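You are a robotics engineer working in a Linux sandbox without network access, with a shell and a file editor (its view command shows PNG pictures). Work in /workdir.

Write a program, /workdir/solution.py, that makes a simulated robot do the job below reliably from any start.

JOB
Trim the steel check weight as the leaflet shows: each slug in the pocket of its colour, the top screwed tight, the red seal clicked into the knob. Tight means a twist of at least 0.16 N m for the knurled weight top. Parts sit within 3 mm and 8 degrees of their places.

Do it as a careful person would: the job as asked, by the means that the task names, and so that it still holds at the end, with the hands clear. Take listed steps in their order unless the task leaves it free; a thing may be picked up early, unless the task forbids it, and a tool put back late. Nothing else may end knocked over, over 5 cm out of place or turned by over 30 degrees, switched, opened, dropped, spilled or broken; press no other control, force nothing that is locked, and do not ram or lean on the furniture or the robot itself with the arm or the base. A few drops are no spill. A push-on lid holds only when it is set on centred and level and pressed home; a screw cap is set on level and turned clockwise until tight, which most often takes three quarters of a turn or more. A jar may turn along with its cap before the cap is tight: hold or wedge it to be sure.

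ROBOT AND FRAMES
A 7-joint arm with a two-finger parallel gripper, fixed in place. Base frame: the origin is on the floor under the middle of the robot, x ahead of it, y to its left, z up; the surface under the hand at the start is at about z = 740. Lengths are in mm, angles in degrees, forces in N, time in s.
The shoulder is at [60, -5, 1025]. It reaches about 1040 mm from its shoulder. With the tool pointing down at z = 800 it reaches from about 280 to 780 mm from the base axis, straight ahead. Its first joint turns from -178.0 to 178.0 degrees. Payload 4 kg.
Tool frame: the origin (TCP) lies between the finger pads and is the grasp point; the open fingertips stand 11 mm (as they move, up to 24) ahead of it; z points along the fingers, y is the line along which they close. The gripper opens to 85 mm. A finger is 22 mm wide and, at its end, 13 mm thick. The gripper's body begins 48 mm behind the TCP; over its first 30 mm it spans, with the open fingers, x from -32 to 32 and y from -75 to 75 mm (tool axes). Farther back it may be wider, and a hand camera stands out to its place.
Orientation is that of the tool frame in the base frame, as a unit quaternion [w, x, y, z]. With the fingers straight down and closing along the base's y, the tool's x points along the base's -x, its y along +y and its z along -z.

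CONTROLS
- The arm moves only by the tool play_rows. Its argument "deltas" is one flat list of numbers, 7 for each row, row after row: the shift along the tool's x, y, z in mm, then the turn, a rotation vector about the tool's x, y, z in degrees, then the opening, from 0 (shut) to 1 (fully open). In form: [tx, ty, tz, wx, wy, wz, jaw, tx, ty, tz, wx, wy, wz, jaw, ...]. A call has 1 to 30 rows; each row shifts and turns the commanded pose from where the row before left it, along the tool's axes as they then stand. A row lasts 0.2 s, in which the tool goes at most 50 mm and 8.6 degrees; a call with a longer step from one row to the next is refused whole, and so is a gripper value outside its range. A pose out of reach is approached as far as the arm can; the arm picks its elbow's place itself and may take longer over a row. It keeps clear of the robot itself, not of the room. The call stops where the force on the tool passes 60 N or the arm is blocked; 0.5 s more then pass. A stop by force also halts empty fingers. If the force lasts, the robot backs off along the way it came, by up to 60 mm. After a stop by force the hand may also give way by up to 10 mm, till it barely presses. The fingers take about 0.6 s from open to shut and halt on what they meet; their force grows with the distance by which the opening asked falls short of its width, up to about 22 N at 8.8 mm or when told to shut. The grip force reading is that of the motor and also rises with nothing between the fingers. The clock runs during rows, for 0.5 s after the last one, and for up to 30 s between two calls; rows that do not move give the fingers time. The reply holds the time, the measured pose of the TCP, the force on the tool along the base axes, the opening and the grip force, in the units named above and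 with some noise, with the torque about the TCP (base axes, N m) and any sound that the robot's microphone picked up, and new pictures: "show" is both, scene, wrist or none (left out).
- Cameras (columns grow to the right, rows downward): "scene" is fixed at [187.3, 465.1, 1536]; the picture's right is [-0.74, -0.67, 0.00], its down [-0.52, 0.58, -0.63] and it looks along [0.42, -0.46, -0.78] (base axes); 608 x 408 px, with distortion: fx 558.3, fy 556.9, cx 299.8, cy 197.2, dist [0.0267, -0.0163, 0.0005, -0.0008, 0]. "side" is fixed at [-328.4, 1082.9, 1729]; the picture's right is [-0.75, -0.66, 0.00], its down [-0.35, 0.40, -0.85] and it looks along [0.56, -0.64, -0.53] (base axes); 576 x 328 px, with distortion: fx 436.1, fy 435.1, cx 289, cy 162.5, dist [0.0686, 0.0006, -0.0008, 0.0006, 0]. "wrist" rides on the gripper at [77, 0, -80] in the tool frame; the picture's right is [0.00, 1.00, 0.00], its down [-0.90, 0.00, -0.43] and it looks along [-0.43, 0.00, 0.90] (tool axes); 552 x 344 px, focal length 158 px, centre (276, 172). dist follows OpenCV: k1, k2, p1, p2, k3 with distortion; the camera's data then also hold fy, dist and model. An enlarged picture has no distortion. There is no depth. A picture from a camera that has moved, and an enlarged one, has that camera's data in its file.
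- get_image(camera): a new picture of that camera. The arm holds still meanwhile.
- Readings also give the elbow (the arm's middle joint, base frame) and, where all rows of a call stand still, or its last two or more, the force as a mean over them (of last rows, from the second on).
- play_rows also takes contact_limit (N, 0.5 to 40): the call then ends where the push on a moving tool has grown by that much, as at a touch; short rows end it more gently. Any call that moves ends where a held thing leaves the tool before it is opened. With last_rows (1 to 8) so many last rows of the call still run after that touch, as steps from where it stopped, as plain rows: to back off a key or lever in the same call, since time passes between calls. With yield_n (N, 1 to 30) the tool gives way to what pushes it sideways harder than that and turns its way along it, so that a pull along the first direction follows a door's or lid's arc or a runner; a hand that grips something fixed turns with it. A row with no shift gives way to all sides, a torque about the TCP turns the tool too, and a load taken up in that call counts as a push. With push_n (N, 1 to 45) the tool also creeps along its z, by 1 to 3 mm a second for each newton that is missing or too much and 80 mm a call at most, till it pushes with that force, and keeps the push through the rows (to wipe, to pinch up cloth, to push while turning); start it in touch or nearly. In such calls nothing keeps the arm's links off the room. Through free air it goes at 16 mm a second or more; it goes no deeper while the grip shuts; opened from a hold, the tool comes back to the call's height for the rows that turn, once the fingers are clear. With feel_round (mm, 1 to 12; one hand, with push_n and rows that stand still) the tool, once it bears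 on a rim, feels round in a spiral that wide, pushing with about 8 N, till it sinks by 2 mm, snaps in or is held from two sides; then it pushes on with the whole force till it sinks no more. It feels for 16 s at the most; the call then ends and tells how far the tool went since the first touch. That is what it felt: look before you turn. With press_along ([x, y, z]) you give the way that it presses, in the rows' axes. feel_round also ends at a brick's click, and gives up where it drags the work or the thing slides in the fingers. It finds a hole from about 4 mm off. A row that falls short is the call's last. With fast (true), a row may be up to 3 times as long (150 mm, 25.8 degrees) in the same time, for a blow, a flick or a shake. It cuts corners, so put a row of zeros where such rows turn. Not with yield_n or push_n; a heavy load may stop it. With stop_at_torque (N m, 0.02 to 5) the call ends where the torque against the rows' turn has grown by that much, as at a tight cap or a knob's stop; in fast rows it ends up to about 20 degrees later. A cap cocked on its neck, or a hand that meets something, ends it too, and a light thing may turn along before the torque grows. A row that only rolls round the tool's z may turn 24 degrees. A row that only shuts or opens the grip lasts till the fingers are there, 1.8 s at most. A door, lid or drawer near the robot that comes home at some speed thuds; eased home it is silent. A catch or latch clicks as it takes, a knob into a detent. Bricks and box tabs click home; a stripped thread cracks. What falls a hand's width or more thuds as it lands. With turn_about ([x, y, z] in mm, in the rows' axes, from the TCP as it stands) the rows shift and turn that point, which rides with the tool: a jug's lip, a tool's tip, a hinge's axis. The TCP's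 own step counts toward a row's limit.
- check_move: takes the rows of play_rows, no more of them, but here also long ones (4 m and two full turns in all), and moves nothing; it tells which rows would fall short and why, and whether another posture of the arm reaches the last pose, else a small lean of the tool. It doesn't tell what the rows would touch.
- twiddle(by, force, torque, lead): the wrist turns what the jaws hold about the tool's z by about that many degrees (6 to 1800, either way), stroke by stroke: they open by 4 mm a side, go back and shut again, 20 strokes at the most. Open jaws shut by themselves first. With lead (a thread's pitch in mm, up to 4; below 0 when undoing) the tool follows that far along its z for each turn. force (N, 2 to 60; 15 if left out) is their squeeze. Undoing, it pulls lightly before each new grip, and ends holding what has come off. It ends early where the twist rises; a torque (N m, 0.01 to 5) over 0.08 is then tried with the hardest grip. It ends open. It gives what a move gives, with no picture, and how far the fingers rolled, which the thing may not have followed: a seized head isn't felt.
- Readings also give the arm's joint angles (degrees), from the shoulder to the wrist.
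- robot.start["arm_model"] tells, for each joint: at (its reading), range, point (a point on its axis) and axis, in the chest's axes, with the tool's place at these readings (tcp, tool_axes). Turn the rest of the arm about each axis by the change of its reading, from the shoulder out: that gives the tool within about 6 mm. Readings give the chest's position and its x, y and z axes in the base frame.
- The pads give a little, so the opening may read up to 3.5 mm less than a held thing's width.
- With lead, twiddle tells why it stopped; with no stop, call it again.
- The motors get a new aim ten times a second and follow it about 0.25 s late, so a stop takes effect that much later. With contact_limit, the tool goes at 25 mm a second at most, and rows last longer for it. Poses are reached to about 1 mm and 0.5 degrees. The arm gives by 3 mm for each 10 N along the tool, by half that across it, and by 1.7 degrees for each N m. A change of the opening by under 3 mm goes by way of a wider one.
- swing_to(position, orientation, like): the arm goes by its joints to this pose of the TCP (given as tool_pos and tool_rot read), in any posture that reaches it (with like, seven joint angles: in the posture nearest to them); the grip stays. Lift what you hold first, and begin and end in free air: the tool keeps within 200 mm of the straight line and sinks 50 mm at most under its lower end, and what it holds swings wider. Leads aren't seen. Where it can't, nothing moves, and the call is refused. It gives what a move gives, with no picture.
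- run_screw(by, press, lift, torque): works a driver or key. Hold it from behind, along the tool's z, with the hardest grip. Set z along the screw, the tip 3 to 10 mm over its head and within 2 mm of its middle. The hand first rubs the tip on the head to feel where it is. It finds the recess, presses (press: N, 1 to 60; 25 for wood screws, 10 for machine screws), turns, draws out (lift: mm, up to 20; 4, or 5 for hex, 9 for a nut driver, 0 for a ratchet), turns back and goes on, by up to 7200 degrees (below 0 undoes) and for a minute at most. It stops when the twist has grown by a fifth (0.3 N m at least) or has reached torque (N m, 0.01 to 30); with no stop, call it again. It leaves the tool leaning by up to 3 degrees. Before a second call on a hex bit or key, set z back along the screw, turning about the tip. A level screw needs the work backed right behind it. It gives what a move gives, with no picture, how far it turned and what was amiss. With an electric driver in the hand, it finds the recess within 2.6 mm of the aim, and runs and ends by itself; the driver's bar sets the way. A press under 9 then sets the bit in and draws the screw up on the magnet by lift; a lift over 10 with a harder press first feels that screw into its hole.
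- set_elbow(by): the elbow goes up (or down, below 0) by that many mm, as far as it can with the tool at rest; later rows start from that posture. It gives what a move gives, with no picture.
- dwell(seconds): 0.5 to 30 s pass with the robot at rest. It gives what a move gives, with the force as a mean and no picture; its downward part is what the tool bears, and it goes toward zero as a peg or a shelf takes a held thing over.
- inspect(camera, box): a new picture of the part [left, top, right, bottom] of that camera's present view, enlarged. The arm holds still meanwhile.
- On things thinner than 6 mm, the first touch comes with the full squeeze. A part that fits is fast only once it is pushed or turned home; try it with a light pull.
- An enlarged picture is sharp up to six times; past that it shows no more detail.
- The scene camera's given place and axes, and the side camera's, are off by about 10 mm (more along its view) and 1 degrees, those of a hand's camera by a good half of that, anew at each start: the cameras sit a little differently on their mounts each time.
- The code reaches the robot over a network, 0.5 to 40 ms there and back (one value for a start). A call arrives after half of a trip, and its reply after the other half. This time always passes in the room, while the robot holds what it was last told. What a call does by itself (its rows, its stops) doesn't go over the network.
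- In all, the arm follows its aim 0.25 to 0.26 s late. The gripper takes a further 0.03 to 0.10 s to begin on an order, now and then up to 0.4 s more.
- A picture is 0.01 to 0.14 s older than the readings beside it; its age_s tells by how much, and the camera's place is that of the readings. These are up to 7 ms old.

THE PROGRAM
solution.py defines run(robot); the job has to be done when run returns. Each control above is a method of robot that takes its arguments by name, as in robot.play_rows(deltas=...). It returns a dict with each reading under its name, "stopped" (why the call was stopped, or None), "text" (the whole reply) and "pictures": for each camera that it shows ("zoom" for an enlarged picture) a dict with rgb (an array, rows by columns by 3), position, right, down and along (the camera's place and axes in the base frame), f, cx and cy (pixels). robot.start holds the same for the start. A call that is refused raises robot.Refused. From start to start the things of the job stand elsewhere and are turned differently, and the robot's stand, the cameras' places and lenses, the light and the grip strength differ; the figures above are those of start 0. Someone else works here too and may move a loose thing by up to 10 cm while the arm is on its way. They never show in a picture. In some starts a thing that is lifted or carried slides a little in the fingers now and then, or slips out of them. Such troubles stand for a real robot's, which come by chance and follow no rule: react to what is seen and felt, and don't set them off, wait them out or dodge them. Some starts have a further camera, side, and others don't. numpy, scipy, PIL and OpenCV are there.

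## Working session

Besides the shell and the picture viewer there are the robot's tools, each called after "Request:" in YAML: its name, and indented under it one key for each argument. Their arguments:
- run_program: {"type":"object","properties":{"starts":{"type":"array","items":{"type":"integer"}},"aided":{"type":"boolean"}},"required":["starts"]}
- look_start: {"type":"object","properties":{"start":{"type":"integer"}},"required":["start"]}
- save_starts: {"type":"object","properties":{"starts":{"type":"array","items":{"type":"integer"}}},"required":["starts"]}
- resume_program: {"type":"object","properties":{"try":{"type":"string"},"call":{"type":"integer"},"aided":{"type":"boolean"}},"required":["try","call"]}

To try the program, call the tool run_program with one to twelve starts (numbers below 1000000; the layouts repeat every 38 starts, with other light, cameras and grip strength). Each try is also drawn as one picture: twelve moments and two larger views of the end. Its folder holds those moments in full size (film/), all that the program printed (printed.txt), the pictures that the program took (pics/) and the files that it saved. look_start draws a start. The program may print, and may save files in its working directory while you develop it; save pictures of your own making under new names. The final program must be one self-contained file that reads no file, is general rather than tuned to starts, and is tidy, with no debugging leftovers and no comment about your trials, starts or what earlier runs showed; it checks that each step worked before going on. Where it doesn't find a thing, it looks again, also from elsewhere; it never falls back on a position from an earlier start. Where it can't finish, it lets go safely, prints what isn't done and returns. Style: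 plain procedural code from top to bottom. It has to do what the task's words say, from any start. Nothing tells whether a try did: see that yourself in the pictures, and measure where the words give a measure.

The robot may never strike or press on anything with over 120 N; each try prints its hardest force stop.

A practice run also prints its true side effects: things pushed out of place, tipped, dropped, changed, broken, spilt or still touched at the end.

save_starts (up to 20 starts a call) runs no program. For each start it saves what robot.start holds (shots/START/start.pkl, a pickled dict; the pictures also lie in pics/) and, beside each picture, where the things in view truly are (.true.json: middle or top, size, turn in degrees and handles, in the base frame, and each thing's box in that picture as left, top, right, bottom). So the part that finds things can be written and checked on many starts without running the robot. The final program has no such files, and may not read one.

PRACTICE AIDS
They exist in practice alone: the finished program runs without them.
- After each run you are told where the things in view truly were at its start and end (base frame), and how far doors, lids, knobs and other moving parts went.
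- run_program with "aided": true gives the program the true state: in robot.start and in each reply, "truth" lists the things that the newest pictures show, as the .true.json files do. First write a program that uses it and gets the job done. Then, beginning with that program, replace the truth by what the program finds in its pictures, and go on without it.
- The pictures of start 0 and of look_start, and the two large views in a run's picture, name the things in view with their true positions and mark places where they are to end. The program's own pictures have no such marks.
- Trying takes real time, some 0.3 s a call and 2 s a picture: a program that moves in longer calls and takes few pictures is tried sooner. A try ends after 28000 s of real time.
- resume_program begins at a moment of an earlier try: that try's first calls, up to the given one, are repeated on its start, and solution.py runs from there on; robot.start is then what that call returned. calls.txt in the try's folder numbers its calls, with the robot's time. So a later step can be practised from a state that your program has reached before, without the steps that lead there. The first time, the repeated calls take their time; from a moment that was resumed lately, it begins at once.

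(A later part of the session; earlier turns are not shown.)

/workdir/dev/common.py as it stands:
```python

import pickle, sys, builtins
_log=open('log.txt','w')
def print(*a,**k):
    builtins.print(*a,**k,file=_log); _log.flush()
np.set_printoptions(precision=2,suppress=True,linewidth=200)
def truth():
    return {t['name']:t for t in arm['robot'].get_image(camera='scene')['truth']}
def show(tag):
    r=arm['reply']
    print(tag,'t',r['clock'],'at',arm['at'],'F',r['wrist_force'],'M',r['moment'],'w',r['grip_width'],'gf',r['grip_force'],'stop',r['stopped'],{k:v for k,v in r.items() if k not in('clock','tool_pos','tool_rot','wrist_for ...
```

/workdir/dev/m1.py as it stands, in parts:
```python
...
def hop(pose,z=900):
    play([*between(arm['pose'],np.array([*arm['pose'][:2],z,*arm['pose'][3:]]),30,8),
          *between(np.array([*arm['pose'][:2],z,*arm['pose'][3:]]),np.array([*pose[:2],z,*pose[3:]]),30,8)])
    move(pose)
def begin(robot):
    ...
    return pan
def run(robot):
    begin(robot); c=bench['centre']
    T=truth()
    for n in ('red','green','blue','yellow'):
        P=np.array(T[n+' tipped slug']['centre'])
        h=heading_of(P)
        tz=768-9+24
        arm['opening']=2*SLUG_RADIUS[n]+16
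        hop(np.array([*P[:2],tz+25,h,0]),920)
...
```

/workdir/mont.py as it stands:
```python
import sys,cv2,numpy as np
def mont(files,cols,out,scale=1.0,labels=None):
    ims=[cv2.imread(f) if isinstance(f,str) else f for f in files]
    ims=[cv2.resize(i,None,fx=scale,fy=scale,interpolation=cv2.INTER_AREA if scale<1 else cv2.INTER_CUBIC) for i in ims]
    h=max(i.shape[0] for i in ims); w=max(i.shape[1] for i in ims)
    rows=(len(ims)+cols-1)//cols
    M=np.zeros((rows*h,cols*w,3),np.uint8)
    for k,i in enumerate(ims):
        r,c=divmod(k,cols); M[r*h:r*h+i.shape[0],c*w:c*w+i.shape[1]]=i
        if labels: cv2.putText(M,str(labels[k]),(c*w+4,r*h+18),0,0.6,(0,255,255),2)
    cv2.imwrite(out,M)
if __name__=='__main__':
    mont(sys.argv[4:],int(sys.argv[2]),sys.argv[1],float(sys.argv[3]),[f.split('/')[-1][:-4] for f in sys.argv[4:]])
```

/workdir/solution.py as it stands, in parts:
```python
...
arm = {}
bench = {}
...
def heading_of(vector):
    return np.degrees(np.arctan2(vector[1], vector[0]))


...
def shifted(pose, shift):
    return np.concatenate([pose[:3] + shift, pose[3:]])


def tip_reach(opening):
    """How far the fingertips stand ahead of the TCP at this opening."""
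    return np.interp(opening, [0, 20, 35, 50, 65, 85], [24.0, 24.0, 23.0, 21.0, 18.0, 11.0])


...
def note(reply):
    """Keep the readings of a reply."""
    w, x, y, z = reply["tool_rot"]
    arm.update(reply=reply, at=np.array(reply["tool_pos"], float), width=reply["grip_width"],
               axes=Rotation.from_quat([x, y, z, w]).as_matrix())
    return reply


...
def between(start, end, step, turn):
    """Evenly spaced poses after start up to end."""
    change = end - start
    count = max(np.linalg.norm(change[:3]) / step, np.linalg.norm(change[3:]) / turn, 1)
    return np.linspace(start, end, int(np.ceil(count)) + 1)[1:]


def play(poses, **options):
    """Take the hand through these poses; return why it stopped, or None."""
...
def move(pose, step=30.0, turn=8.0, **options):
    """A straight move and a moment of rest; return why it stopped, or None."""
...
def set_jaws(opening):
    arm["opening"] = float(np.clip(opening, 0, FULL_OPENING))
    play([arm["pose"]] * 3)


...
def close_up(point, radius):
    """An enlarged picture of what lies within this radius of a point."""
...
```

```bash
cd /workdir; cat runs/011_start0/log.txt; ls runs/011_start0/pics | tr '\n' ' '; python3 mont.py v/a.png 3 0.9 $(ls runs/011_start0/pics/*zoom.png | tail -24 | head -12)
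```

```text
DBG pattern 0.25142297 0.0076181055
DBG pattern 0.31238896 0.0015698569
DBG ring 4 (np.float64(1.8064764578445711), np.float64(0.012184511667030495), np.int64(72))
DBG pattern 0.3430199 0.0010352719
DBG ring 4 (np.float64(1.7040362616160252), np.float64(0.010902074193782418), np.int64(72))
DBG pattern 0.3616215 0.0014951227
DBG ring 4 (np.float64(1.7405746284010837), np.float64(0.027991853459976124), np.int64(72))
DBG pattern 0.3332541 0.0041513606
DBG ring 4 (np.float64(1.715421252371855), np.float64(0.0346092858166438), np.int64(72))
DBG pattern 0.31972325 0.0021708377
DBG ring 4 (np.float64(1.7410798780413987), np.float64(0.015550728377909273), np.int64(72))
DBG pattern 0.2333864 0.0027428388
DBG ring 4 (np.float64(1.6042714230176323), np.float64(0.021247114858996774), np.int64(72))
DBG calib [ -2.07  -3.16  -3.88  -0.22  -0.07  -0.43 836.01 596.92 152.79 572.07 127.69 597.03 127.79 571.95 152.67] 0.07908329268342057 0.1726518085032751
centre [584.49 140.24 836.01] [np.float64(17.67), np.float64(17.66), np.float64(17.67), np.float64(17.66)]
pre red t 34.1 at [510.3 210.4 781.1] F [0.6, -0.6, -0.4] M [0.03, 0.03, -0.02] w 35.5 gf 0.1 stop None {'mean force': [-0.23, -0.04, 0.08], "joints allow a turn about the tool's z of": [220.0, -230.0]}
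shut t 35.4 at [510.2 210.4 781.1] F [-0.3, -0.6, 0.1] M [0.0, 0.0, -0.01] w 18.9 gf 21.9 stop None {'mean force': [0.0, -0.06, 0.43], "joints allow a turn about the tool's z of": [220.0, -230.0]}
lift t 36.3 at [511.1 211.1 810.4] F [0.3, 0.9, -0.7] M [-0.01, 0.0, 0.0] w 18.9 gf 21.9 stop None {"joints allow a turn about the tool's z of": [220.0, -230.0]}
hover t 40.3 at [596.5 154.4 881.9] F [0.2, 0.1, -0.8] M [-0.02, 0.01, 0.01] w 18.9 gf 22.3 stop None {"joints allow a turn about the tool's z of": [220.0, -210.0]}
{'name': 'red tipped slug', 'centre': [597.0, 154.0, 855.0], 'size': [19.0, 19.0, 28.0], 'yaw': 158.0, 'tilt': 0, 'foot_top_z': [841.0, 869.0]} [596.92 152.79 836.01]
down t 43.1 at [597.1 152.9 863.5] F [-0.6, -0.5, -0.9] M [0.0, -0.02, 0.0] w 18.9 gf 21.9 stop None {"joints allow a turn about the tool's z of": [220.0, -210.0]}
clock: 43.1
tool_pos: [597.1, 152.9, 863.5]
tool_rot: [0.0, 0.981, 0.194, 0.0]
wrist_force: [-0.6, -0.5, -0.9]
moment: [0.0, -0.02, 0.0]
grip_width: 18.9
grip_force: 21.9
joint angles: [8.1, 44.2, -14.3, 76.9, 11.4, 60.4, -1.7]
elbow: [351.6, 36.1, 1327.9]
joints allow a turn about the tool's z of: [220.0, -210.0]
chest position: [0.2, -0.2, 1024.7]
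chest axes: [[1.0, 0.0, 0.0], [0.0, 1.0, 0.0], [0.0, 0.0, 1.0]]
{'name': 'red tipped slug', 'centre': [597.0, 153.0, 836.0], 'size': [19.0, 19.0, 28.0], 'yaw': 158.0, 'tilt': 0, 'foot_top_z': [822.0, 850.0]}
open t 44.4 at [597.1 152.9 863.6] F [-0.6, 0.9, -0.3] M [-0.02, 0.0, -0.02] w 27.2 gf 0.0 stop None {'mean force': [0.03, -0.07, -0.07], "joints allow a turn about the tool's z of": [220.0, -210.0]}
{'name': 'red tipped slug', 'centre': [597.0, 153.0, 834.0], 'size': [19.0, 19.0, 28.0], 'yaw': 158.0, 'tilt': 0, 'foot_top_z': [820.0, 848.0]}
pre green t 50.5 at [699.3  98.6 785.3] F [-0.5, 0.1, 0.5] M [-0.02, -0.03, 0.02] w 31.8 gf 0.0 stop None {'mean force': [-0.01, -0.19, 0.0], "joints allow a turn about the tool's z of": [190.0, -200.0]}
shut t 52.0 at [699.3  98.6 785.3] F [0.1, 0.7, -0.3] M [-0.01, -0.01, 0.03] w 0.0 gf 17.5 stop None {'mean force': [0.07, 0.07, 0.14], "joints allow a turn about the tool's z of": [190.0, -200.0]}
lift t 53.0 at [700.3  98.3 813.9] F [0.3, -0.3, 0.2] M [-0.01, -0.04, 0.0] w 0.0 gf 17.0 stop None {"joints allow a turn about the tool's z of": [190.0, -200.0]}
hover t 57.3 at [571.7 127.9 879.3] F [0.1, -0.7, -0.3] M [0.03, -0.01, -0.02] w 0.0 gf 17.3 stop None {"joints allow a turn about the tool's z of": [210.0, -220.0]}
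{'name': 'green tipped slug', 'centre': [684.0, 2.0, 754.0], 'size': [16.0, 16.0, 28.0], 'yaw': -96.0, 'tilt': 0, 'foot_top_z': [740.0, 768.0]} [572.07 127.69 836.01]
down t 59.2 at [572.8 127.9 869.1] F [0.0, 0.3, 0.3] M [0.0, -0.03, -0.02] w 0.0 gf 17.8 stop None {"joints allow a turn about the tool's z of": [210.0, -220.0]}
clock: 59.2
tool_pos: [572.8, 127.9, 869.1]
tool_rot: [0.0, 0.997, 0.071, 0.001]
wrist_force: [0.0, 0.3, 0.3]
moment: [0.0, -0.03, -0.02]
grip_width: 0.0
grip_force: 17.8
joint angles: [7.3, 39.9, -11.2, 83.8, 8.5, 57.1, -12.5]
elbow: [328.9, 28.0, 1346.1]
joints allow a turn about the tool's z of: [210.0, -220.0]
chest position: [0.2, -0.2, 1024.7]
chest axes: [[1.0, 0.0, 0.0], [0.0, 1.0, 0.0], [0.0, 0.0, 1.0]]
{'name': 'green tipped slug', 'centre': [684.0, 2.0, 754.0], 'size': [16.0, 16.0, 28.0], 'yaw': -96.0, 'tilt': 0, 'foot_top_z': [740.0, 768.0]}
open t 60.6 at [572.8 127.9 869.1] F [0.0, -0.1, -0.5] M [0.04, -0.02, 0.02] w 23.8 gf 0.0 stop None {'mean force': [0.01, -0.13, 0.04], "joints allow a turn about the tool's z of": [210.0, -220.0]}
{'name': 'green tipped slug', 'centre': [684.0, 2.0, 754.0], 'size': [16.0, 16.0, 28.0], 'yaw': -96.0, 'tilt': 0, 'foot_top_z': [740.0, 768.0]}
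pre blue t 66.7 at [606.4  30.2 783.9] F [0.0, 0.0, -0.8] M [0.0, 0.0, 0.0] w 28.8 gf 0.1 stop None {'mean force': [-0.31, 0.01, 0.03], "joints allow a turn about the tool's z of": [220.0, -220.0]}
shut t 68.0 at [606.5  30.2 784. ] F [-0.4, 0.4, 0.5] M [-0.01, -0.04, 0.01] w 13.1 gf 21.4 stop None {'mean force': [0.07, 0.08, 0.1], "joints allow a turn about the tool's z of": [220.0, -220.0]}
lift t 68.9 at [607.   29.9 815.6] F [0.5, -0.2, -0.5] M [-0.01, 0.0, -0.03] w 13.1 gf 21.5 stop None {"joints allow a turn about the tool's z of": [210.0, -220.0]}
hover t 72.9 at [597.9 127.5 881.8] F [0.1, 0.7, -0.5] M [-0.01, 0.03, 0.0] w 13.1 gf 22.1 stop None {"joints allow a turn about the tool's z of": [200.0, -220.0]}
{'name': 'blue tipped slug', 'centre': [597.0, 127.0, 852.0], 'size': [13.0, 13.0, 28.0], 'yaw': 55.0, 'tilt': 1, 'foot_top_z': [838.0, 866.0]} [597.03 127.79 836.01]
down t 74.9 at [597.6 127.1 870.6] F [1.4, 1.6, 0.3] M [0.05, -0.06, -0.02] w 13.1 gf 21.9 stop None {"joints allow a turn about the tool's z of": [200.0, -220.0]}
clock: 74.9
tool_pos: [597.6, 127.1, 870.6]
tool_rot: [-0.001, 1.0, 0.024, 0.003]
wrist_force: [1.4, 1.6, 0.3]
moment: [0.05, -0.06, -0.02]
grip_width: 13.1
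grip_force: 21.9
joint angles: [7.9, 42.3, -9.5, 78.4, 7.4, 59.6, -16.0]
elbow: [342.4, 33.2, 1338.8]
joints allow a turn about the tool's z of: [200.0, -220.0]
chest position: [0.2, -0.2, 1024.7]
chest axes: [[1.0, 0.0, 0.0], [0.0, 1.0, 0.0], [0.0, 0.0, 1.0]]
{'name': 'blue tipped slug', 'centre': [597.0, 127.0, 840.0], 'size': [13.0, 13.0, 28.0], 'yaw': 55.0, 'tilt': 1, 'foot_top_z': [826.0, 855.0]}
open t 76.2 at [597.4 126.3 870.5] F [2.2, -2.7, 3.8] M [0.02, 0.01, -0.05] w 21.1 gf 0.0 stop None {'mean force': [1.43, -1.57, 2.22], "joints allow a turn about the tool's z of": [200.0, -220.0]}
{'name': 'blue tipped slug', 'centre': [598.0, 127.0, 834.0], 'size': [13.0, 13.0, 28.0], 'yaw': 54.0, 'tilt': 0, 'foot_top_z': [820.0, 848.0]}
pre yellow t 82.1 at [662.6 185.4 783.4] F [-0.7, -0.1, -0.9] M [-0.03, -0.01, -0.01] w 27.3 gf 0.1 stop None {"joints allow a turn about the tool's z of": [200.0, -210.0]}
shut t 83.4 at [662.6 185.4 783.3] F [0.4, 0.2, 0.3] M [0.01, 0.0, -0.02] w 11.2 gf 22.3 stop None {'mean force': [0.08, -0.02, 0.17], "joints allow a turn about the tool's z of": [200.0, -210.0]}
lift t 84.3 at [664.  185.3 812.5] F [0.2, 0.3, -1.4] M [-0.02, -0.04, -0.02] w 11.2 gf 21.2 stop None {"joints allow a turn about the tool's z of": [190.0, -200.0]}
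hover t 88.3 at [574.1 152.2 880.5] F [0.1, 0.0, -1.0] M [-0.05, -0.01, 0.0] w 11.2 gf 21.7 stop None {"joints allow a turn about the tool's z of": [220.0, -220.0]}
{'name': 'yellow tipped slug', 'centre': [575.0, 153.0, 851.0], 'size': [11.0, 11.0, 28.0], 'yaw': 7.0, 'tilt': 0, 'foot_top_z': [837.0, 865.0]} [571.95 152.67 836.01]
down t 89.8 at [573.4 151.8 878.1] F [0.0, -0.2, -0.7] M [0.01, 0.0, 0.0] w 11.2 gf 22.6 stop stopped in row 5: the force on the tool changed by as much as was asked; the commanded pose now lies on the row's line, as far along as the tool got {"joints allow a turn about the tool's z of": [220.0, -220.0], 'stopped in row 5': "the force on the tool changed by as much as was asked; the commanded pose now lies on the row's line, as far along as the tool got"}
clock: 89.8
tool_pos: [573.4, 151.8, 878.1]
tool_rot: [-0.001, 0.991, 0.134, -0.001]
wrist_force: [0.0, -0.2, -0.7]
moment: [0.01, 0.0, 0.0]
grip_width: 11.2
grip_force: 22.6
joint angles: [9.1, 40.2, -12.5, 81.4, 9.2, 59.4, -8.0]
elbow: [325.4, 37.1, 1348.6]
joints allow a turn about the tool's z of: [220.0, -220.0]
chest position: [0.2, -0.2, 1024.7]
chest axes: [[1.0, 0.0, 0.0], [0.0, 1.0, 0.0], [0.0, 0.0, 1.0]]
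stopped in row 5: the force on the tool changed by as much as was asked; the commanded pose now lies on the row's line, as far along as the tool got
{'name': 'yellow tipped slug', 'centre': [574.0, 152.0, 849.0], 'size': [11.0, 11.0, 28.0], 'yaw': 7.0, 'tilt': 2, 'foot_top_z': [835.0, 863.0]}
open t 91.4 at [573.3 153.1 878.7] F [0.9, 0.5, 0.3] M [0.01, 0.02, -0.04] w 19.3 gf 0.0 stop None {'mean force': [0.07, 0.1, -0.02], "joints allow a turn about the tool's z of": [220.0, -220.0]}
{'name': 'yellow tipped slug', 'centre': [573.0, 153.0, 834.0], 'size': [11.0, 11.0, 28.0], 'yaw': 8.0, 'tilt': 0, 'foot_top_z': [820.0, 848.0]}
000_scene.json 000_scene.png 000_side.json 000_side.png 000_wrist.json 000_wrist.png 004_zoom.json 004_zoom.png 005_zoom.json 005_zoom.png 006_zoom.json 006_zoom.png 007_zoom.json 007_zoom.png 008_zoom.json 008_zoom.png 009_zoom.json 009_zoom.png 011_zoom.json 011_zoom.png 014_zoom.json 014_zoom.png 016_zoom.json 016_zoom.png 019_zoom.json 019_zoom.png 021_zoom.json 021_zoom.png 023_zoom.json 023_zoom.png 024_scene.json 024_scene.png 027_zoom.json 027_zoom.png 032_zoom.json 032_zoom.png 034_zoom.json 034_zoom.png 038_zoom.json 038_zoom.png 039_scene.json 039_scene.png 041_zoom.json 041_zoom.png 042_scene.json 042_scene.png 045_zoom.json 045_zoom.png 046_scene.json 046_scene.png 049_zoom.json 049_zoom.png 054_zoom.json 054_zoom.png 056_zoom.json 056_zoom.png 061_zoom.json 061_zoom.png 062_scene.json 062_scene.png 064_zoom.json 064_zoom.png 065_scene.json 065_scene.png 068_zoom.json 068_zoom.png 069_scene.json 069_scene.png 072_zoom.json 072_zoom.png 077_zoom.json 077_zoom.png 079_zoom.json 079_zoom.png 083_zoom.json 083_zoom.png 084_scene.json 084_scene.png 086_zoom.json 086_zoom.png 087_scene.json 087_scene.png 090_zoom.json 090_zoom.png 091_scene.json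 091_scene.png 094_zoom.json 094_zoom.png 099_zoom.json 099_zoom.png 101_zoom.json 101_zoom.png 105_zoom.json 105_zoom.png 106_scene.json 106_scene.png 108_zoom.json 108_zoom.png 109_scene.json 109_scene.png 112_zoom.json 112_zoom.png 113_scene.json 113_scene.png 
```

View /workdir/v/a.png

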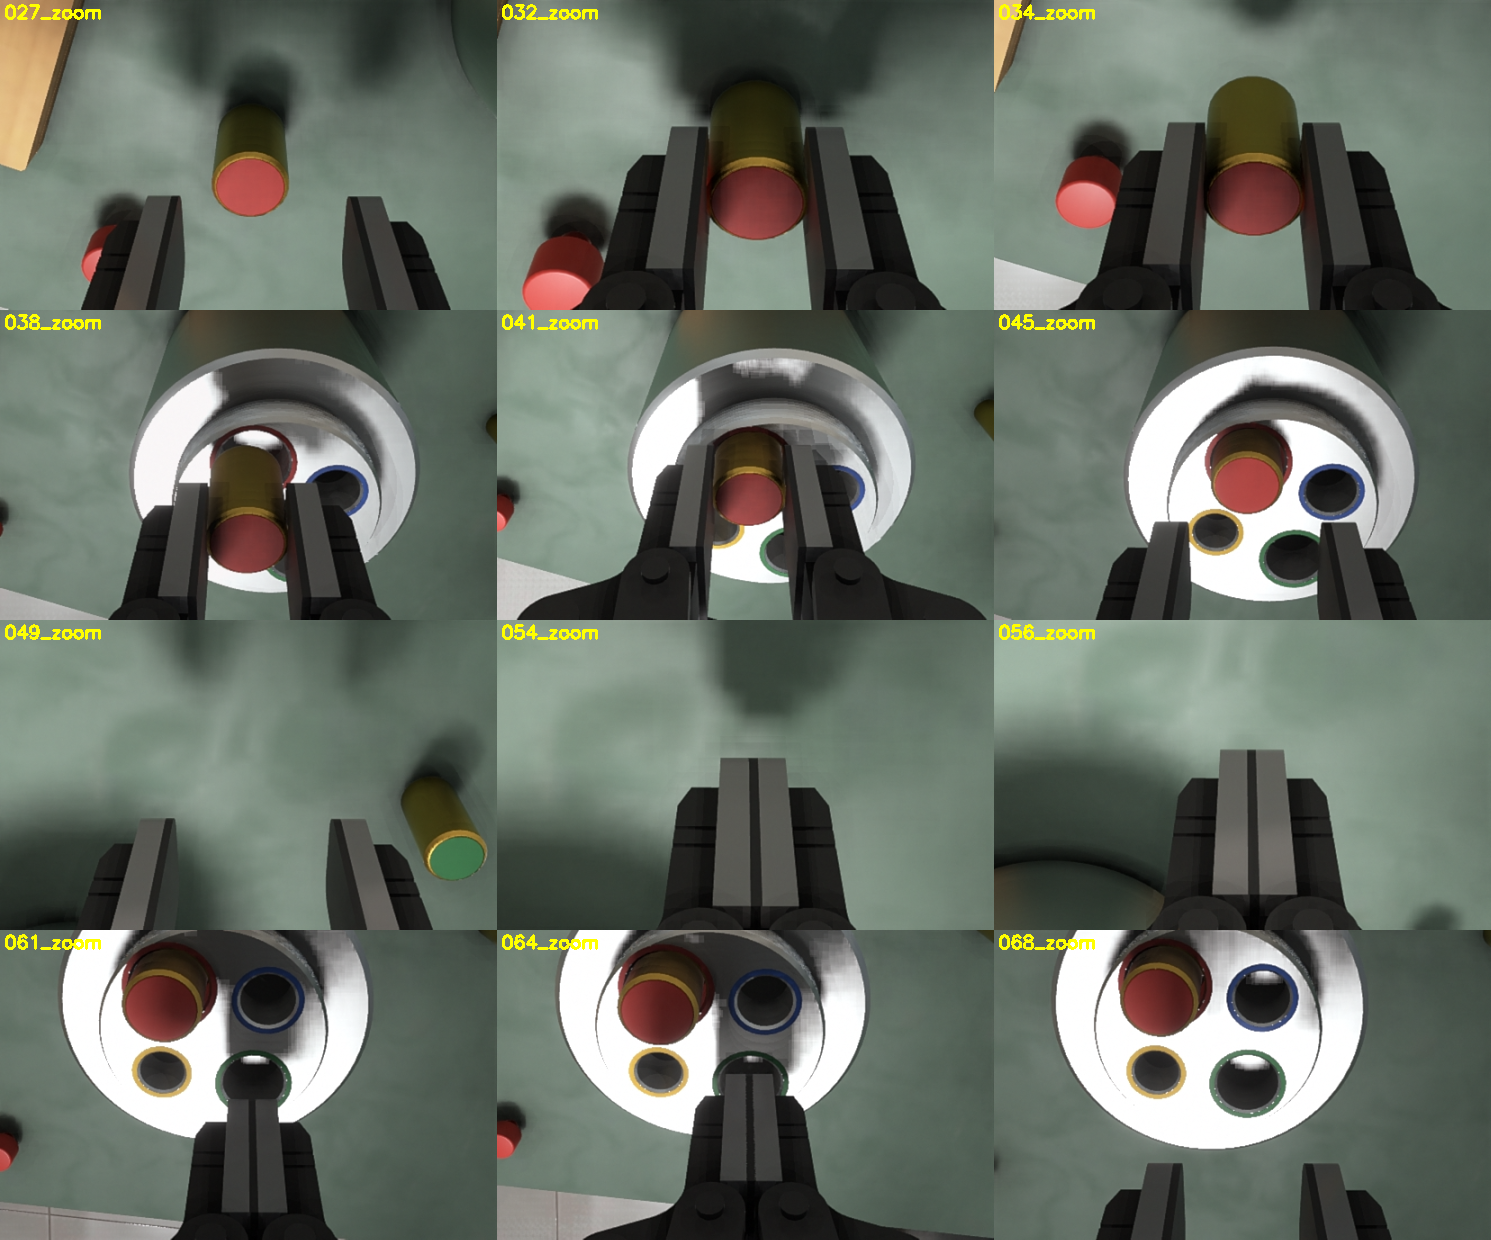

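```bash
cd /workdir; python3 - <<'EOF'
s=open('dev/m1.py').read()
s=s[:s.index('def run(robot)')]
open('dev/m0.py','w').write(s)
EOF
cat > dev/m2.py <<'EOF'
def grab(name,depth,opening,h=None):
    for k in range(3):
        t=truth()[name]; P=np.array(t['centre']); top=t['foot_top_z'][1]
        h=heading_of(P) if h is None else h
        arm['opening']=opening
        tz=top-depth+tip_reach(opening-12)
        hop(np.array([*P[:2],tz+35,h,0]),950 if k==0 else tz+35)
        arm['robot'].dwell(seconds=1)
        if np.linalg.norm(np.array(truth()[name]['centre'])-P)<2: break
    close_up(P,55 if 'top' in name else 30)
    move(np.array([*P[:2],tz,h,0])); move(np.array([*P[:2],tz,h,0]))
    show('pre '+name)
    set_jaws(0); show('shut')
    off=arm['at'][2]-740
    close_up(P,55 if 'top' in name else 30)
    move(shifted(arm['pose'],[0,0,30])); note(arm['robot'].dwell(seconds=1)); show('lift')
    close_up(P+[0,0,30],55 if 'top' in name else 30)
    return off
def run(robot):
    begin(robot); c=bench['centre']
    n='knurled weight top'
    off=grab(n,13,56)
    h=heading_of(c)+120
    hov=np.array([*c[:2],836+4+off,h,0])
    hop(shifted(hov,[0,0,15]),950); move(hov); move(hov); show('hover')
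    close_up(c+[0,0,20],60)
    print(truth()[n])
    s=move(shifted(hov,[0,0,-20]),step=2,contact_limit=8); show('down')
    close_up(c+[0,0,20],60)
    print(truth()[n])
    set_jaws(50); show('open'); print(truth()[n]); set_jaws(0); show('shut')
    for k in range(9):
        p=arm['pose'].copy(); p[3]-=30
        play(list(between(arm['pose'],p,30,8)),push_n=5,stop_at_torque=0.25); show('turn%d'%k); print(truth()[n])
        if arm['reply']['stopped']: break
    if not arm['reply']['stopped']:
      for k in range(3):
        set_jaws(50); p=arm['pose'].copy(); p[3]=h; move(p,turn=20); set_jaws(0)
        for k in range(9):
            p=arm['pose'].copy(); p[3]-=30
            play(list(between(arm['pose'],p,30,8)),push_n=5,stop_at_torque=0.25); show('turn%d'%k); print(truth()[n])
            if arm['reply']['stopped']: break
        if arm['reply']['stopped']: break
    print(arm['reply']['text'])
    note(robot.dwell(seconds=1)); show('dwell')
    set_jaws(56); move(shifted(arm['pose'],[0,0,40]))
    close_up(c+[0,0,30],60)
    T=truth(); print(T[n],T['check weight body'])
    knob=np.array([*c[:2],T[n]['foot_top_z'][1]])
    n='red seal'
    off=grab(n,8,32)
    hov=np.array([*c[:2],knob[2]+3+off,heading_of(c),0])
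    hop(shifted(hov,[0,0,15]),960); move(hov); move(hov); show('hover')
    close_up(knob,30); print(truth()[n])
    s=move(shifted(hov,[0,0,-12]),step=1.5,contact_limit=5); show('down'); print(truth()[n])
    close_up(knob,30)
    s=move(shifted(arm['pose'],[0,0,-12]),step=1.5,contact_limit=15); show('down'); print(truth()[n]); print(arm['reply']['text'])
    close_up(knob,30)
    set_jaws(26); move(shifted(arm['pose'],[0,0,20])); print(truth()[n])
    close_up(knob,30)
    set_jaws(0)
    s=move(shifted(arm['pose'],[0,0,-30]),step=2,contact_limit=30); show('down'); print(truth()[n]); print(arm['reply']['text'])
    move(shifted(arm['pose'],[0,0,60])); print(truth()[n]);close_up(knob,30)
    pickle.dump((arm['mount'],bench),open('log.pkl','wb'))
EOF
sed -i '/print("DBG pattern"/d; /print("DBG ring"/d' src/d_body.py
sed -i "s/'pictures','truth')/'pictures','truth',\"joints allow a turn about the tool's z of\")/" dev/common.py
cat src/[a-d]_*.py dev/common.py dev/m0.py dev/m2.py > solution.py
```

```text
(no output)
```

Request:
run_program:
  starts: [0]
  aided: true

```text
start 0: the program ran to its end; ended at 163 s after 166 calls; force stops 0; side effects: none; picture: runs/012_start0/film.png
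truly, at the start (base frame, mm): red tipped slug middle [510.0, 212.0, 754.0], turned 158.0 degrees; blue tipped slug middle [606.0, 30.0, 754.0], turned 55.0 degrees; green tipped slug middle [699.0, 99.0, 754.0], turned -95.0 degrees; yellow tipped slug middle [663.0, 187.0, 754.0], turned 7.0 degrees; knurled weight top middle [559.0, -54.0, 768.0], turned -49.0 degrees; red seal middle [461.0, 236.0, 748.0], turned 119.0 degrees; check weight body middle [585.0, 140.0, 788.0], turned -90.0 degrees
truly, at the end (base frame, mm): red tipped slug middle [510.0, 212.0, 754.0], turned 158.0 degrees; blue tipped slug middle [606.0, 30.0, 754.0], turned 55.0 degrees; green tipped slug middle [699.0, 99.0, 754.0], turned -95.0 degrees; yellow tipped slug middle [663.0, 187.0, 754.0], turned 7.0 degrees; knurled weight top middle [585.0, 140.0, 852.0], turned 97.0 degrees; red seal middle [585.0, 140.0, 882.0], turned 104.0 degrees; check weight body middle [585.0, 140.0, 788.0], turned -90.0 degrees; slug holder middle [595.0, 290.0, 747.0], turned -90.0 degrees; check weight leaflet middle [870.0, 97.0, 873.0], turned -91.0 degrees; round pan middle [690.0, 495.0, 753.0], turned 0.0 degrees; pan carrier middle [525.0, 505.0, 748.0], turned -85.0 degrees; power bank middle [775.0, -200.0, 748.0], turned -78.0 degrees
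```

```bash
cd /workdir; cut -c1-330 runs/012_start0/log.txt | sed "s/'size': \[[^]]*\], //; s/'name': //" ; python3 mont.py v/a.png 4 0.72 $(ls runs/012_start0/pics/*zoom.png | tail -n +13)
```

```text
DBG calib [ -1.36  -3.55  -5.18  -0.31  -0.26  -0.18 835.58 597.41 152.85 572.2  127.62 597.4  127.6  572.2  152.85] 0.08136674522336695 0.21356614824003373
centre [584.8  140.23 835.58] [np.float64(17.84), np.float64(17.83), np.float64(17.84), np.float64(17.83)]
pre knurled weight top t 37.8 at [558.5 -54.9 803.3] F [-0.1, -0.4, -0.2] M [0.03, -0.02, 0.02] w 56.5 gf 0.0 stop None {'mean force': [0.14, 0.07, 0.49]}
shut t 39.1 at [558.7 -54.6 803.5] F [1.1, 0.7, 0.9] M [-0.08, 0.02, 0.02] w 36.3 gf 21.5 stop None {'mean force': [0.16, 0.07, 0.08]}
lift t 41.5 at [559.1 -53.5 832. ] F [-1.0, 0.0, -4.7] M [0.03, 0.02, 0.0] w 36.3 gf 21.9 stop None {'mean force': [0.08, -0.1, -4.53]}
hover t 49.4 at [584.3 140.9 902. ] F [0.1, 0.0, -4.6] M [0.01, -0.01, 0.01] w 36.3 gf 21.5 stop None {}
{'knurled weight top', 'centre': [584.0, 141.0, 867.0], 'yaw': 90.0, 'tilt': 0, 'foot_top_z': [839.0, 895.0]}
down t 51.9 at [585.2 139.7 891.9] F [0.4, 0.3, -2.5] M [-0.05, 0.05, -0.03] w 36.3 gf 22.0 stop stopped in row 9: the force on the tool changed by as much as was asked; the commanded pose now lies on the row's line, as far along as the tool got {'stopped in row 9': "the force on the tool changed by as much as was asked; the com
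{'knurled weight top', 'centre': [585.0, 140.0, 857.0], 'yaw': 90.0, 'tilt': 0, 'foot_top_z': [829.0, 885.0]}
open t 53.2 at [585.2 139.6 892. ] F [0.4, 0.1, 0.1] M [0.0, -0.01, 0.0] w 50.4 gf 0.0 stop None {'mean force': [-0.26, -0.07, 0.03]}
{'knurled weight top', 'centre': [585.0, 140.0, 857.0], 'yaw': 90.0, 'tilt': 0, 'foot_top_z': [829.0, 885.0]}
shut t 54.6 at [585.2 139.7 891.9] F [0.9, 0.5, -0.1] M [-0.08, 0.01, 0.02] w 35.9 gf 21.4 stop None {'mean force': [-0.17, 0.09, -0.26]}
turn0 t 55.9 at [585.2 139.6 891.8] F [-2.3, 0.2, 5.0] M [-0.03, 0.08, 0.05] w 35.9 gf 21.7 stop None {}
{'knurled weight top', 'centre': [585.0, 140.0, 857.0], 'yaw': 60.0, 'tilt': 0, 'foot_top_z': [829.0, 885.0]}
turn1 t 57.2 at [585.1 139.6 891.6] F [-1.6, -0.6, 4.5] M [-0.01, 0.11, 0.01] w 35.9 gf 21.9 stop None {}
{'knurled weight top', 'centre': [585.0, 140.0, 856.0], 'yaw': 30.0, 'tilt': 0, 'foot_top_z': [828.0, 884.0]}
turn2 t 58.6 at [585.  139.6 891.5] F [-1.8, 0.4, 3.4] M [-0.07, 0.04, 0.02] w 35.9 gf 21.8 stop None {}
{'knurled weight top', 'centre': [585.0, 140.0, 856.0], 'yaw': 0.0, 'tilt': 0, 'foot_top_z': [828.0, 884.0]}
turn3 t 60.0 at [585.  139.7 891.4] F [-1.1, 0.3, 3.3] M [0.01, 0.03, 0.05] w 35.9 gf 21.7 stop None {}
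{'knurled weight top', 'centre': [585.0, 140.0, 856.0], 'yaw': -30.0, 'tilt': 0, 'foot_top_z': [828.0, 884.0]}
turn4 t 61.3 at [584.9 139.8 891.5] F [-2.1, 0.4, 3.8] M [-0.07, 0.0, 0.05] w 35.9 gf 21.9 stop None {}
{'knurled weight top', 'centre': [585.0, 140.0, 856.0], 'yaw': -60.0, 'tilt': 0, 'foot_top_z': [828.0, 884.0]}
turn5 t 62.6 at [584.9 139.9 891.3] F [-2.4, -0.4, 6.1] M [-0.01, 0.03, 0.03] w 35.9 gf 22.0 stop None {}
{'knurled weight top', 'centre': [585.0, 140.0, 856.0], 'yaw': -90.0, 'tilt': 0, 'foot_top_z': [828.0, 884.0]}
turn6 t 64.0 at [585.  139.9 891.2] F [-3.7, 0.9, 5.6] M [0.0, 0.04, 0.05] w 35.9 gf 21.9 stop None {}
{'knurled weight top', 'centre': [585.0, 140.0, 856.0], 'yaw': -120.0, 'tilt': 0, 'foot_top_z': [828.0, 884.0]}
turn7 t 65.3 at [585.1 139.9 891.1] F [-3.0, 0.4, 5.6] M [-0.03, 0.06, 0.02] w 35.9 gf 21.9 stop None {}
{'knurled weight top', 'centre': [585.0, 140.0, 856.0], 'yaw': -150.0, 'tilt': 0, 'foot_top_z': [828.0, 884.0]}
turn8 t 66.7 at [585.1 140.2 890.8] F [-3.8, -0.4, 5.7] M [0.04, -0.02, -0.01] w 35.9 gf 22.0 stop None {}
{'knurled weight top', 'centre': [585.0, 140.0, 856.0], 'yaw': -180.0, 'tilt': 0, 'foot_top_z': [828.0, 884.0]}
turn0 t 76.2 at [585.2 139.6 887.6] F [-3.0, -1.3, 5.1] M [0.04, 0.05, -0.03] w 35.9 gf 21.8 stop None {}
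{'knurled weight top', 'centre': [585.0, 140.0, 855.0], 'yaw': 150.0, 'tilt': 0, 'foot_top_z': [827.0, 883.0]}
turn1 t 77.6 at [585.1 139.6 887.5] F [-1.4, -2.5, 4.6] M [0.01, 0.0, 0.0] w 35.9 gf 21.7 stop None {}
{'knurled weight top', 'centre': [585.0, 140.0, 855.0], 'yaw': 120.0, 'tilt': 0, 'foot_top_z': [827.0, 883.0]}
turn2 t 78.9 at [585.1 139.7 887.3] F [-3.8, -1.5, 5.3] M [-0.03, 0.04, 0.02] w 35.9 gf 21.9 stop None {}
{'knurled weight top', 'centre': [585.0, 140.0, 855.0], 'yaw': 90.0, 'tilt': 0, 'foot_top_z': [827.0, 883.0]}
turn3 t 80.3 at [585.1 139.8 887.1] F [-3.9, -2.5, 3.9] M [0.02, 0.04, 0.03] w 35.9 gf 21.8 stop None {}
{'knurled weight top', 'centre': [585.0, 140.0, 855.0], 'yaw': 60.0, 'tilt': 0, 'foot_top_z': [827.0, 883.0]}
turn4 t 81.6 at [585.1 139.8 887. ] F [-4.5, -2.5, 4.8] M [0.15, 0.02, -0.03] w 35.9 gf 21.6 stop None {}
{'knurled weight top', 'centre': [585.0, 140.0, 855.0], 'yaw': 30.0, 'tilt': 0, 'foot_top_z': [827.0, 883.0]}
turn5 t 83.0 at [585.  140.1 887.1] F [-1.7, -0.6, 6.1] M [-0.06, 0.12, 0.02] w 35.9 gf 21.8 stop None {}
{'knurled weight top', 'centre': [585.0, 140.0, 855.0], 'yaw': 0.0, 'tilt': 0, 'foot_top_z': [827.0, 883.0]}
turn6 t 84.3 at [585.  140.2 887. ] F [-1.1, 0.1, 4.1] M [0.01, 0.08, 0.0] w 35.9 gf 22.0 stop None {}
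{'knurled weight top', 'centre': [585.0, 140.0, 855.0], 'yaw': -30.0, 'tilt': 0, 'foot_top_z': [827.0, 883.0]}
turn7 t 85.7 at [585.1 140.1 886.8] F [-1.9, -0.7, 4.5] M [-0.02, 0.08, 0.0] w 35.9 gf 21.2 stop None {}
{'knurled weight top', 'centre': [585.0, 140.0, 855.0], 'yaw': -60.0, 'tilt': 0, 'foot_top_z': [827.0, 883.0]}
turn8 t 87.0 at [585.1 140.2 886.7] F [-1.7, -1.4, 3.9] M [0.04, 0.06, 0.05] w 35.9 gf 22.1 stop None {}
{'knurled weight top', 'centre': [585.0, 140.0, 854.0], 'yaw': -90.0, 'tilt': 0, 'foot_top_z': [826.0, 882.0]}
turn0 t 95.7 at [585.1 139.4 884.1] F [-4.8, -1.2, 5.6] M [0.03, 0.05, 0.06] w 35.6 gf 21.8 stop None {}
{'knurled weight top', 'centre': [585.0, 140.0, 854.0], 'yaw': -120.0, 'tilt': 0, 'foot_top_z': [826.0, 882.0]}
turn1 t 97.0 at [584.9 139.4 884.1] F [-3.4, -2.0, 5.2] M [0.01, 0.13, -0.05] w 35.6 gf 21.7 stop None {}
{'knurled weight top', 'centre': [585.0, 140.0, 854.0], 'yaw': -150.0, 'tilt': 0, 'foot_top_z': [826.0, 882.0]}
turn2 t 98.4 at [584.7 139.6 884. ] F [-3.6, -1.7, 5.7] M [-0.08, 0.03, 0.06] w 35.6 gf 22.0 stop None {}
{'knurled weight top', 'centre': [585.0, 140.0, 854.0], 'yaw': 180.0, 'tilt': 0, 'foot_top_z': [826.0, 882.0]}
turn3 t 99.7 at [584.5 139.9 883.9] F [-4.5, -1.2, 4.3] M [-0.05, -0.02, 0.06] w 35.6 gf 22.1 stop None {}
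{'knurled weight top', 'centre': [585.0, 140.0, 854.0], 'yaw': 150.0, 'tilt': 0, 'foot_top_z': [826.0, 882.0]}
turn4 t 101.1 at [584.6 140.2 883.7] F [-4.4, 0.1, 4.3] M [0.1, -0.03, 0.04] w 35.6 gf 22.3 stop None {}
{'knurled weight top', 'centre': [585.0, 140.0, 854.0], 'yaw': 120.0, 'tilt': 0, 'foot_top_z': [826.0, 882.0]}
turn5 t 102.4 at [584.8 140.4 883.6] F [-4.5, -1.0, 3.7] M [-0.02, -0.01, 0.0] w 35.6 gf 21.4 stop None {}
{'knurled weight top', 'centre': [585.0, 140.0, 854.0], 'yaw': 90.0, 'tilt': 0, 'foot_top_z': [826.0, 882.0]}
turn6 t 103.8 at [585.  140.5 883.5] F [-2.6, 0.6, 5.6] M [-0.02, 0.06, 0.02] w 35.6 gf 22.0 stop None {}
{'knurled weight top', 'centre': [585.0, 140.0, 854.0], 'yaw': 60.0, 'tilt': 0, 'foot_top_z': [826.0, 882.0]}
turn7 t 105.1 at [585.5 140.3 883.2] F [-3.0, -0.9, 4.7] M [-0.03, 0.05, 0.04] w 35.6 gf 21.1 stop None {}
{'knurled weight top', 'centre': [585.0, 140.0, 853.0], 'yaw': 30.0, 'tilt': 0, 'foot_top_z': [825.0, 881.0]}
turn8 t 106.5 at [585.7 140.2 883.1] F [-3.6, 0.6, 3.6] M [0.0, 0.04, 0.01] w 35.6 gf 21.7 stop None {}
{'knurled weight top', 'centre': [585.0, 140.0, 853.0], 'yaw': 0.0, 'tilt': 0, 'foot_top_z': [825.0, 881.0]}
turn0 t 115.7 at [585.3 140.1 881.1] F [-3.8, -2.7, 5.5] M [-0.02, 0.05, 0.02] w 35.3 gf 22.1 stop None {}
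{'knurled weight top', 'centre': [585.0, 140.0, 853.0], 'yaw': -30.0, 'tilt': 0, 'foot_top_z': [825.0, 881.0]}
turn1 t 117.0 at [585.4 140.1 881. ] F [-4.6, -1.3, 5.9] M [0.03, 0.06, -0.03] w 35.3 gf 21.9 stop None {}
{'knurled weight top', 'centre': [585.0, 140.0, 853.0], 'yaw': -60.0, 'tilt': 0, 'foot_top_z': [825.0, 881.0]}
turn2 t 118.4 at [585.5 140.  880.8] F [-3.5, -1.7, 5.5] M [0.07, 0.08, 0.03] w 35.3 gf 21.6 stop None {}
{'knurled weight top', 'centre': [585.0, 140.0, 853.0], 'yaw': -90.0, 'tilt': 0, 'foot_top_z': [825.0, 881.0]}
turn3 t 119.7 at [585.5 140.  880.7] F [-2.7, -2.0, 4.6] M [0.06, 0.04, -0.01] w 35.3 gf 21.8 stop None {}
{'knurled weight top', 'centre': [585.0, 140.0, 853.0], 'yaw': -120.0, 'tilt': 0, 'foot_top_z': [825.0, 881.0]}
turn4 t 121.0 at [585.3 140.  880.7] F [-3.5, -1.1, 5.5] M [-0.12, 0.0, 0.05] w 35.3 gf 21.1 stop None {}
{'knurled weight top', 'centre': [585.0, 140.0, 853.0], 'yaw': -150.0, 'tilt': 0, 'foot_top_z': [825.0, 881.0]}
turn5 t 122.4 at [585.3 139.9 880.5] F [-3.5, -2.3, 5.4] M [-0.01, -0.02, 0.0] w 35.3 gf 21.4 stop None {}
{'knurled weight top', 'centre': [585.0, 140.0, 853.0], 'yaw': 180.0, 'tilt': 0, 'foot_top_z': [825.0, 881.0]}
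turn6 t 123.7 at [585.2 139.8 880.4] F [-4.0, -1.5, 3.2] M [0.04, 0.0, 0.04] w 35.3 gf 21.5 stop None {}
{'knurled weight top', 'centre': [585.0, 140.0, 852.0], 'yaw': 150.0, 'tilt': 0, 'foot_top_z': [824.0, 880.0]}
turn7 t 125.1 at [585.1 139.8 880.3] F [-3.4, -2.7, 5.0] M [-0.02, 0.05, 0.02] w 35.3 gf 21.7 stop None {}
{'knurled weight top', 'centre': [585.0, 140.0, 852.0], 'yaw': 120.0, 'tilt': 0, 'foot_top_z': [824.0, 880.0]}
turn8 t 126.6 at [585.2 140.1 880.2] F [0.3, 0.0, -0.8] M [-0.05, 0.05, -0.23] w 35.3 gf 22.2 stop stopped in row 4: the torque grew by the amount asked; the commanded pose is now the measured one {'stopped in row 4': 'the torque grew by the amount asked; the commanded pose is now the measured one'}
{'knurled weight top', 'centre': [585.0, 140.0, 852.0], 'yaw': 97.0, 'tilt': 0, 'foot_top_z': [824.0, 880.0]}
clock: 126.6
tool_pos: [585.2, 140.1, 880.2]
tool_rot: [0.009, -0.418, 0.908, 0.003]
wrist_force: [0.3, 0.0, -0.8]
moment: [-0.05, 0.05, -0.23]
grip_width: 35.3
grip_force: 22.2
joint angles: [7.4, 40.4, -12.4, 80.7, 8.8, 58.9, -152.0]
elbow: [332.1, 28.6, 1345.5]
joints allow a turn about the tool's z of: [70.0, -360.0]
chest position: [0.2, -0.2, 1024.7]
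chest axes: [[1.0, 0.0, 0.0], [0.0, 1.0, 0.0], [0.0, 0.0, 1.0]]
stopped in row 4: the torque grew by the amount asked; the commanded pose is now the measured one
dwell t 128.2 at [585.2 140.1 880.2] F [0.5, 1.5, 0.1] M [-0.06, -0.04, -0.23] w 35.3 gf 21.7 stop None {'mean force': [0.01, 0.18, 0.18]}
{'knurled weight top', 'centre': [585.0, 140.0, 852.0], 'yaw': 97.0, 'tilt': 0, 'foot_top_z': [824.0, 880.0]} {'name': 'check weight body', 'centre': [585.0, 140.0, 788.0], 'size': [90.0, 90.0, 96.0], 'yaw': -90.0, 'tilt': 0, 'foot_top_z': [740.0, 836.0]}
pre red seal t 140.7 at [460.8 235.6 774.2] F [0.6, -0.3, 0.2] M [-0.01, 0.01, -0.02] w 32.4 gf 0.1 stop None {}
shut t 142.2 at [461.4 234.8 774.2] F [-0.5, 0.0, 0.5] M [0.02, 0.01, -0.01] w 15.8 gf 22.1 stop None {'mean force': [-0.11, -0.1, -0.4]}
lift t 144.7 at [461.3 235.1 804.7] F [0.0, 0.4, 0.6] M [-0.01, -0.04, 0.03] w 15.8 gf 22.6 stop None {'mean force': [0.21, 0.0, 0.13]}
hover t 150.6 at [585.1 140.7 916.1] F [-0.3, 0.3, -0.4] M [-0.03, 0.01, 0.02] w 15.8 gf 21.7 stop None {}
{'red seal', 'centre': [586.0, 141.0, 890.0], 'yaw': 106.0, 'tilt': 0, 'foot_top_z': [882.0, 899.0]}
down t 152.9 at [584.9 140.4 908.8] F [-0.7, 0.3, 0.6] M [0.0, 0.02, -0.01] w 15.8 gf 21.7 stop stopped in row 9: the force on the tool changed by as much as was asked; the commanded pose now lies on the row's line, as far along as the tool got {'stopped in row 9': "the force on the tool changed by as much as was asked; the comm
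{'red seal', 'centre': [585.0, 140.0, 883.0], 'yaw': 106.0, 'tilt': 0, 'foot_top_z': [875.0, 892.0]}
down t 154.9 at [584.8 140.  907.4] F [-0.3, -0.1, 0.7] M [0.02, -0.01, 0.03] w 15.8 gf 21.3 stop stopped in row 8: the force on the tool changed by as much as was asked; the commanded pose now lies on the row's line, as far along as the tool got {'heard': 'snap', 'stopped in row 8': "the force on the tool changed by as much as 
{'red seal', 'centre': [585.0, 140.0, 882.0], 'yaw': 106.0, 'tilt': 0, 'foot_top_z': [873.0, 890.0]}
clock: 154.9
tool_pos: [584.8, 140.0, 907.4]
tool_rot: [-0.001, 0.993, 0.122, -0.002]
wrist_force: [-0.3, -0.1, 0.7]
moment: [0.02, -0.01, 0.03]
grip_width: 15.8
grip_force: 21.3
joint angles: [-9.0, 46.8, -46.7, 76.4, 34.0, 71.1, -25.4]
elbow: [359.9, -54.9, 1313.7]
joints allow a turn about the tool's z of: [210.0, -220.0]
chest position: [0.2, -0.2, 1024.7]
chest axes: [[1.0, 0.0, 0.0], [0.0, 1.0, 0.0], [0.0, 0.0, 1.0]]
heard: snap
stopped in row 8: the force on the tool changed by as much as was asked; the commanded pose now lies on the row's line, as far along as the tool got
{'red seal', 'centre': [585.0, 140.0, 882.0], 'yaw': 106.0, 'tilt': 0, 'foot_top_z': [873.0, 890.0]}
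down t 162.1 at [585.1 140.4 913.9] F [-5.2, -1.6, 25.5] M [-0.05, 0.11, 0.0] w 0.0 gf 12.1 stop None {}
{'red seal', 'centre': [585.0, 140.0, 882.0], 'yaw': 104.0, 'tilt': 0, 'foot_top_z': [873.0, 890.0]}
clock: 162.1
tool_pos: [585.1, 140.4, 913.9]
tool_rot: [0.004, 0.993, 0.122, 0.005]
wrist_force: [-5.2, -1.6, 25.5]
moment: [-0.05, 0.11, 0.0]
grip_width: 0.0
grip_force: 12.1
joint angles: [-8.4, 45.9, -46.0, 76.4, 33.7, 71.0, -25.4]
elbow: [354.5, -52.3, 1322.3]
joints allow a turn about the tool's z of: [210.0, -220.0]
chest position: [-0.6, -0.3, 1024.7]
chest axes: [[1.0, 0.0, 0.0006], [0.0, 1.0, 0.0002], [-0.0006, -0.0002, 1.0]]
{'red seal', 'centre': [585.0, 140.0, 882.0], 'yaw': 104.0, 'tilt': 0, 'foot_top_z': [873.0, 890.0]}
```

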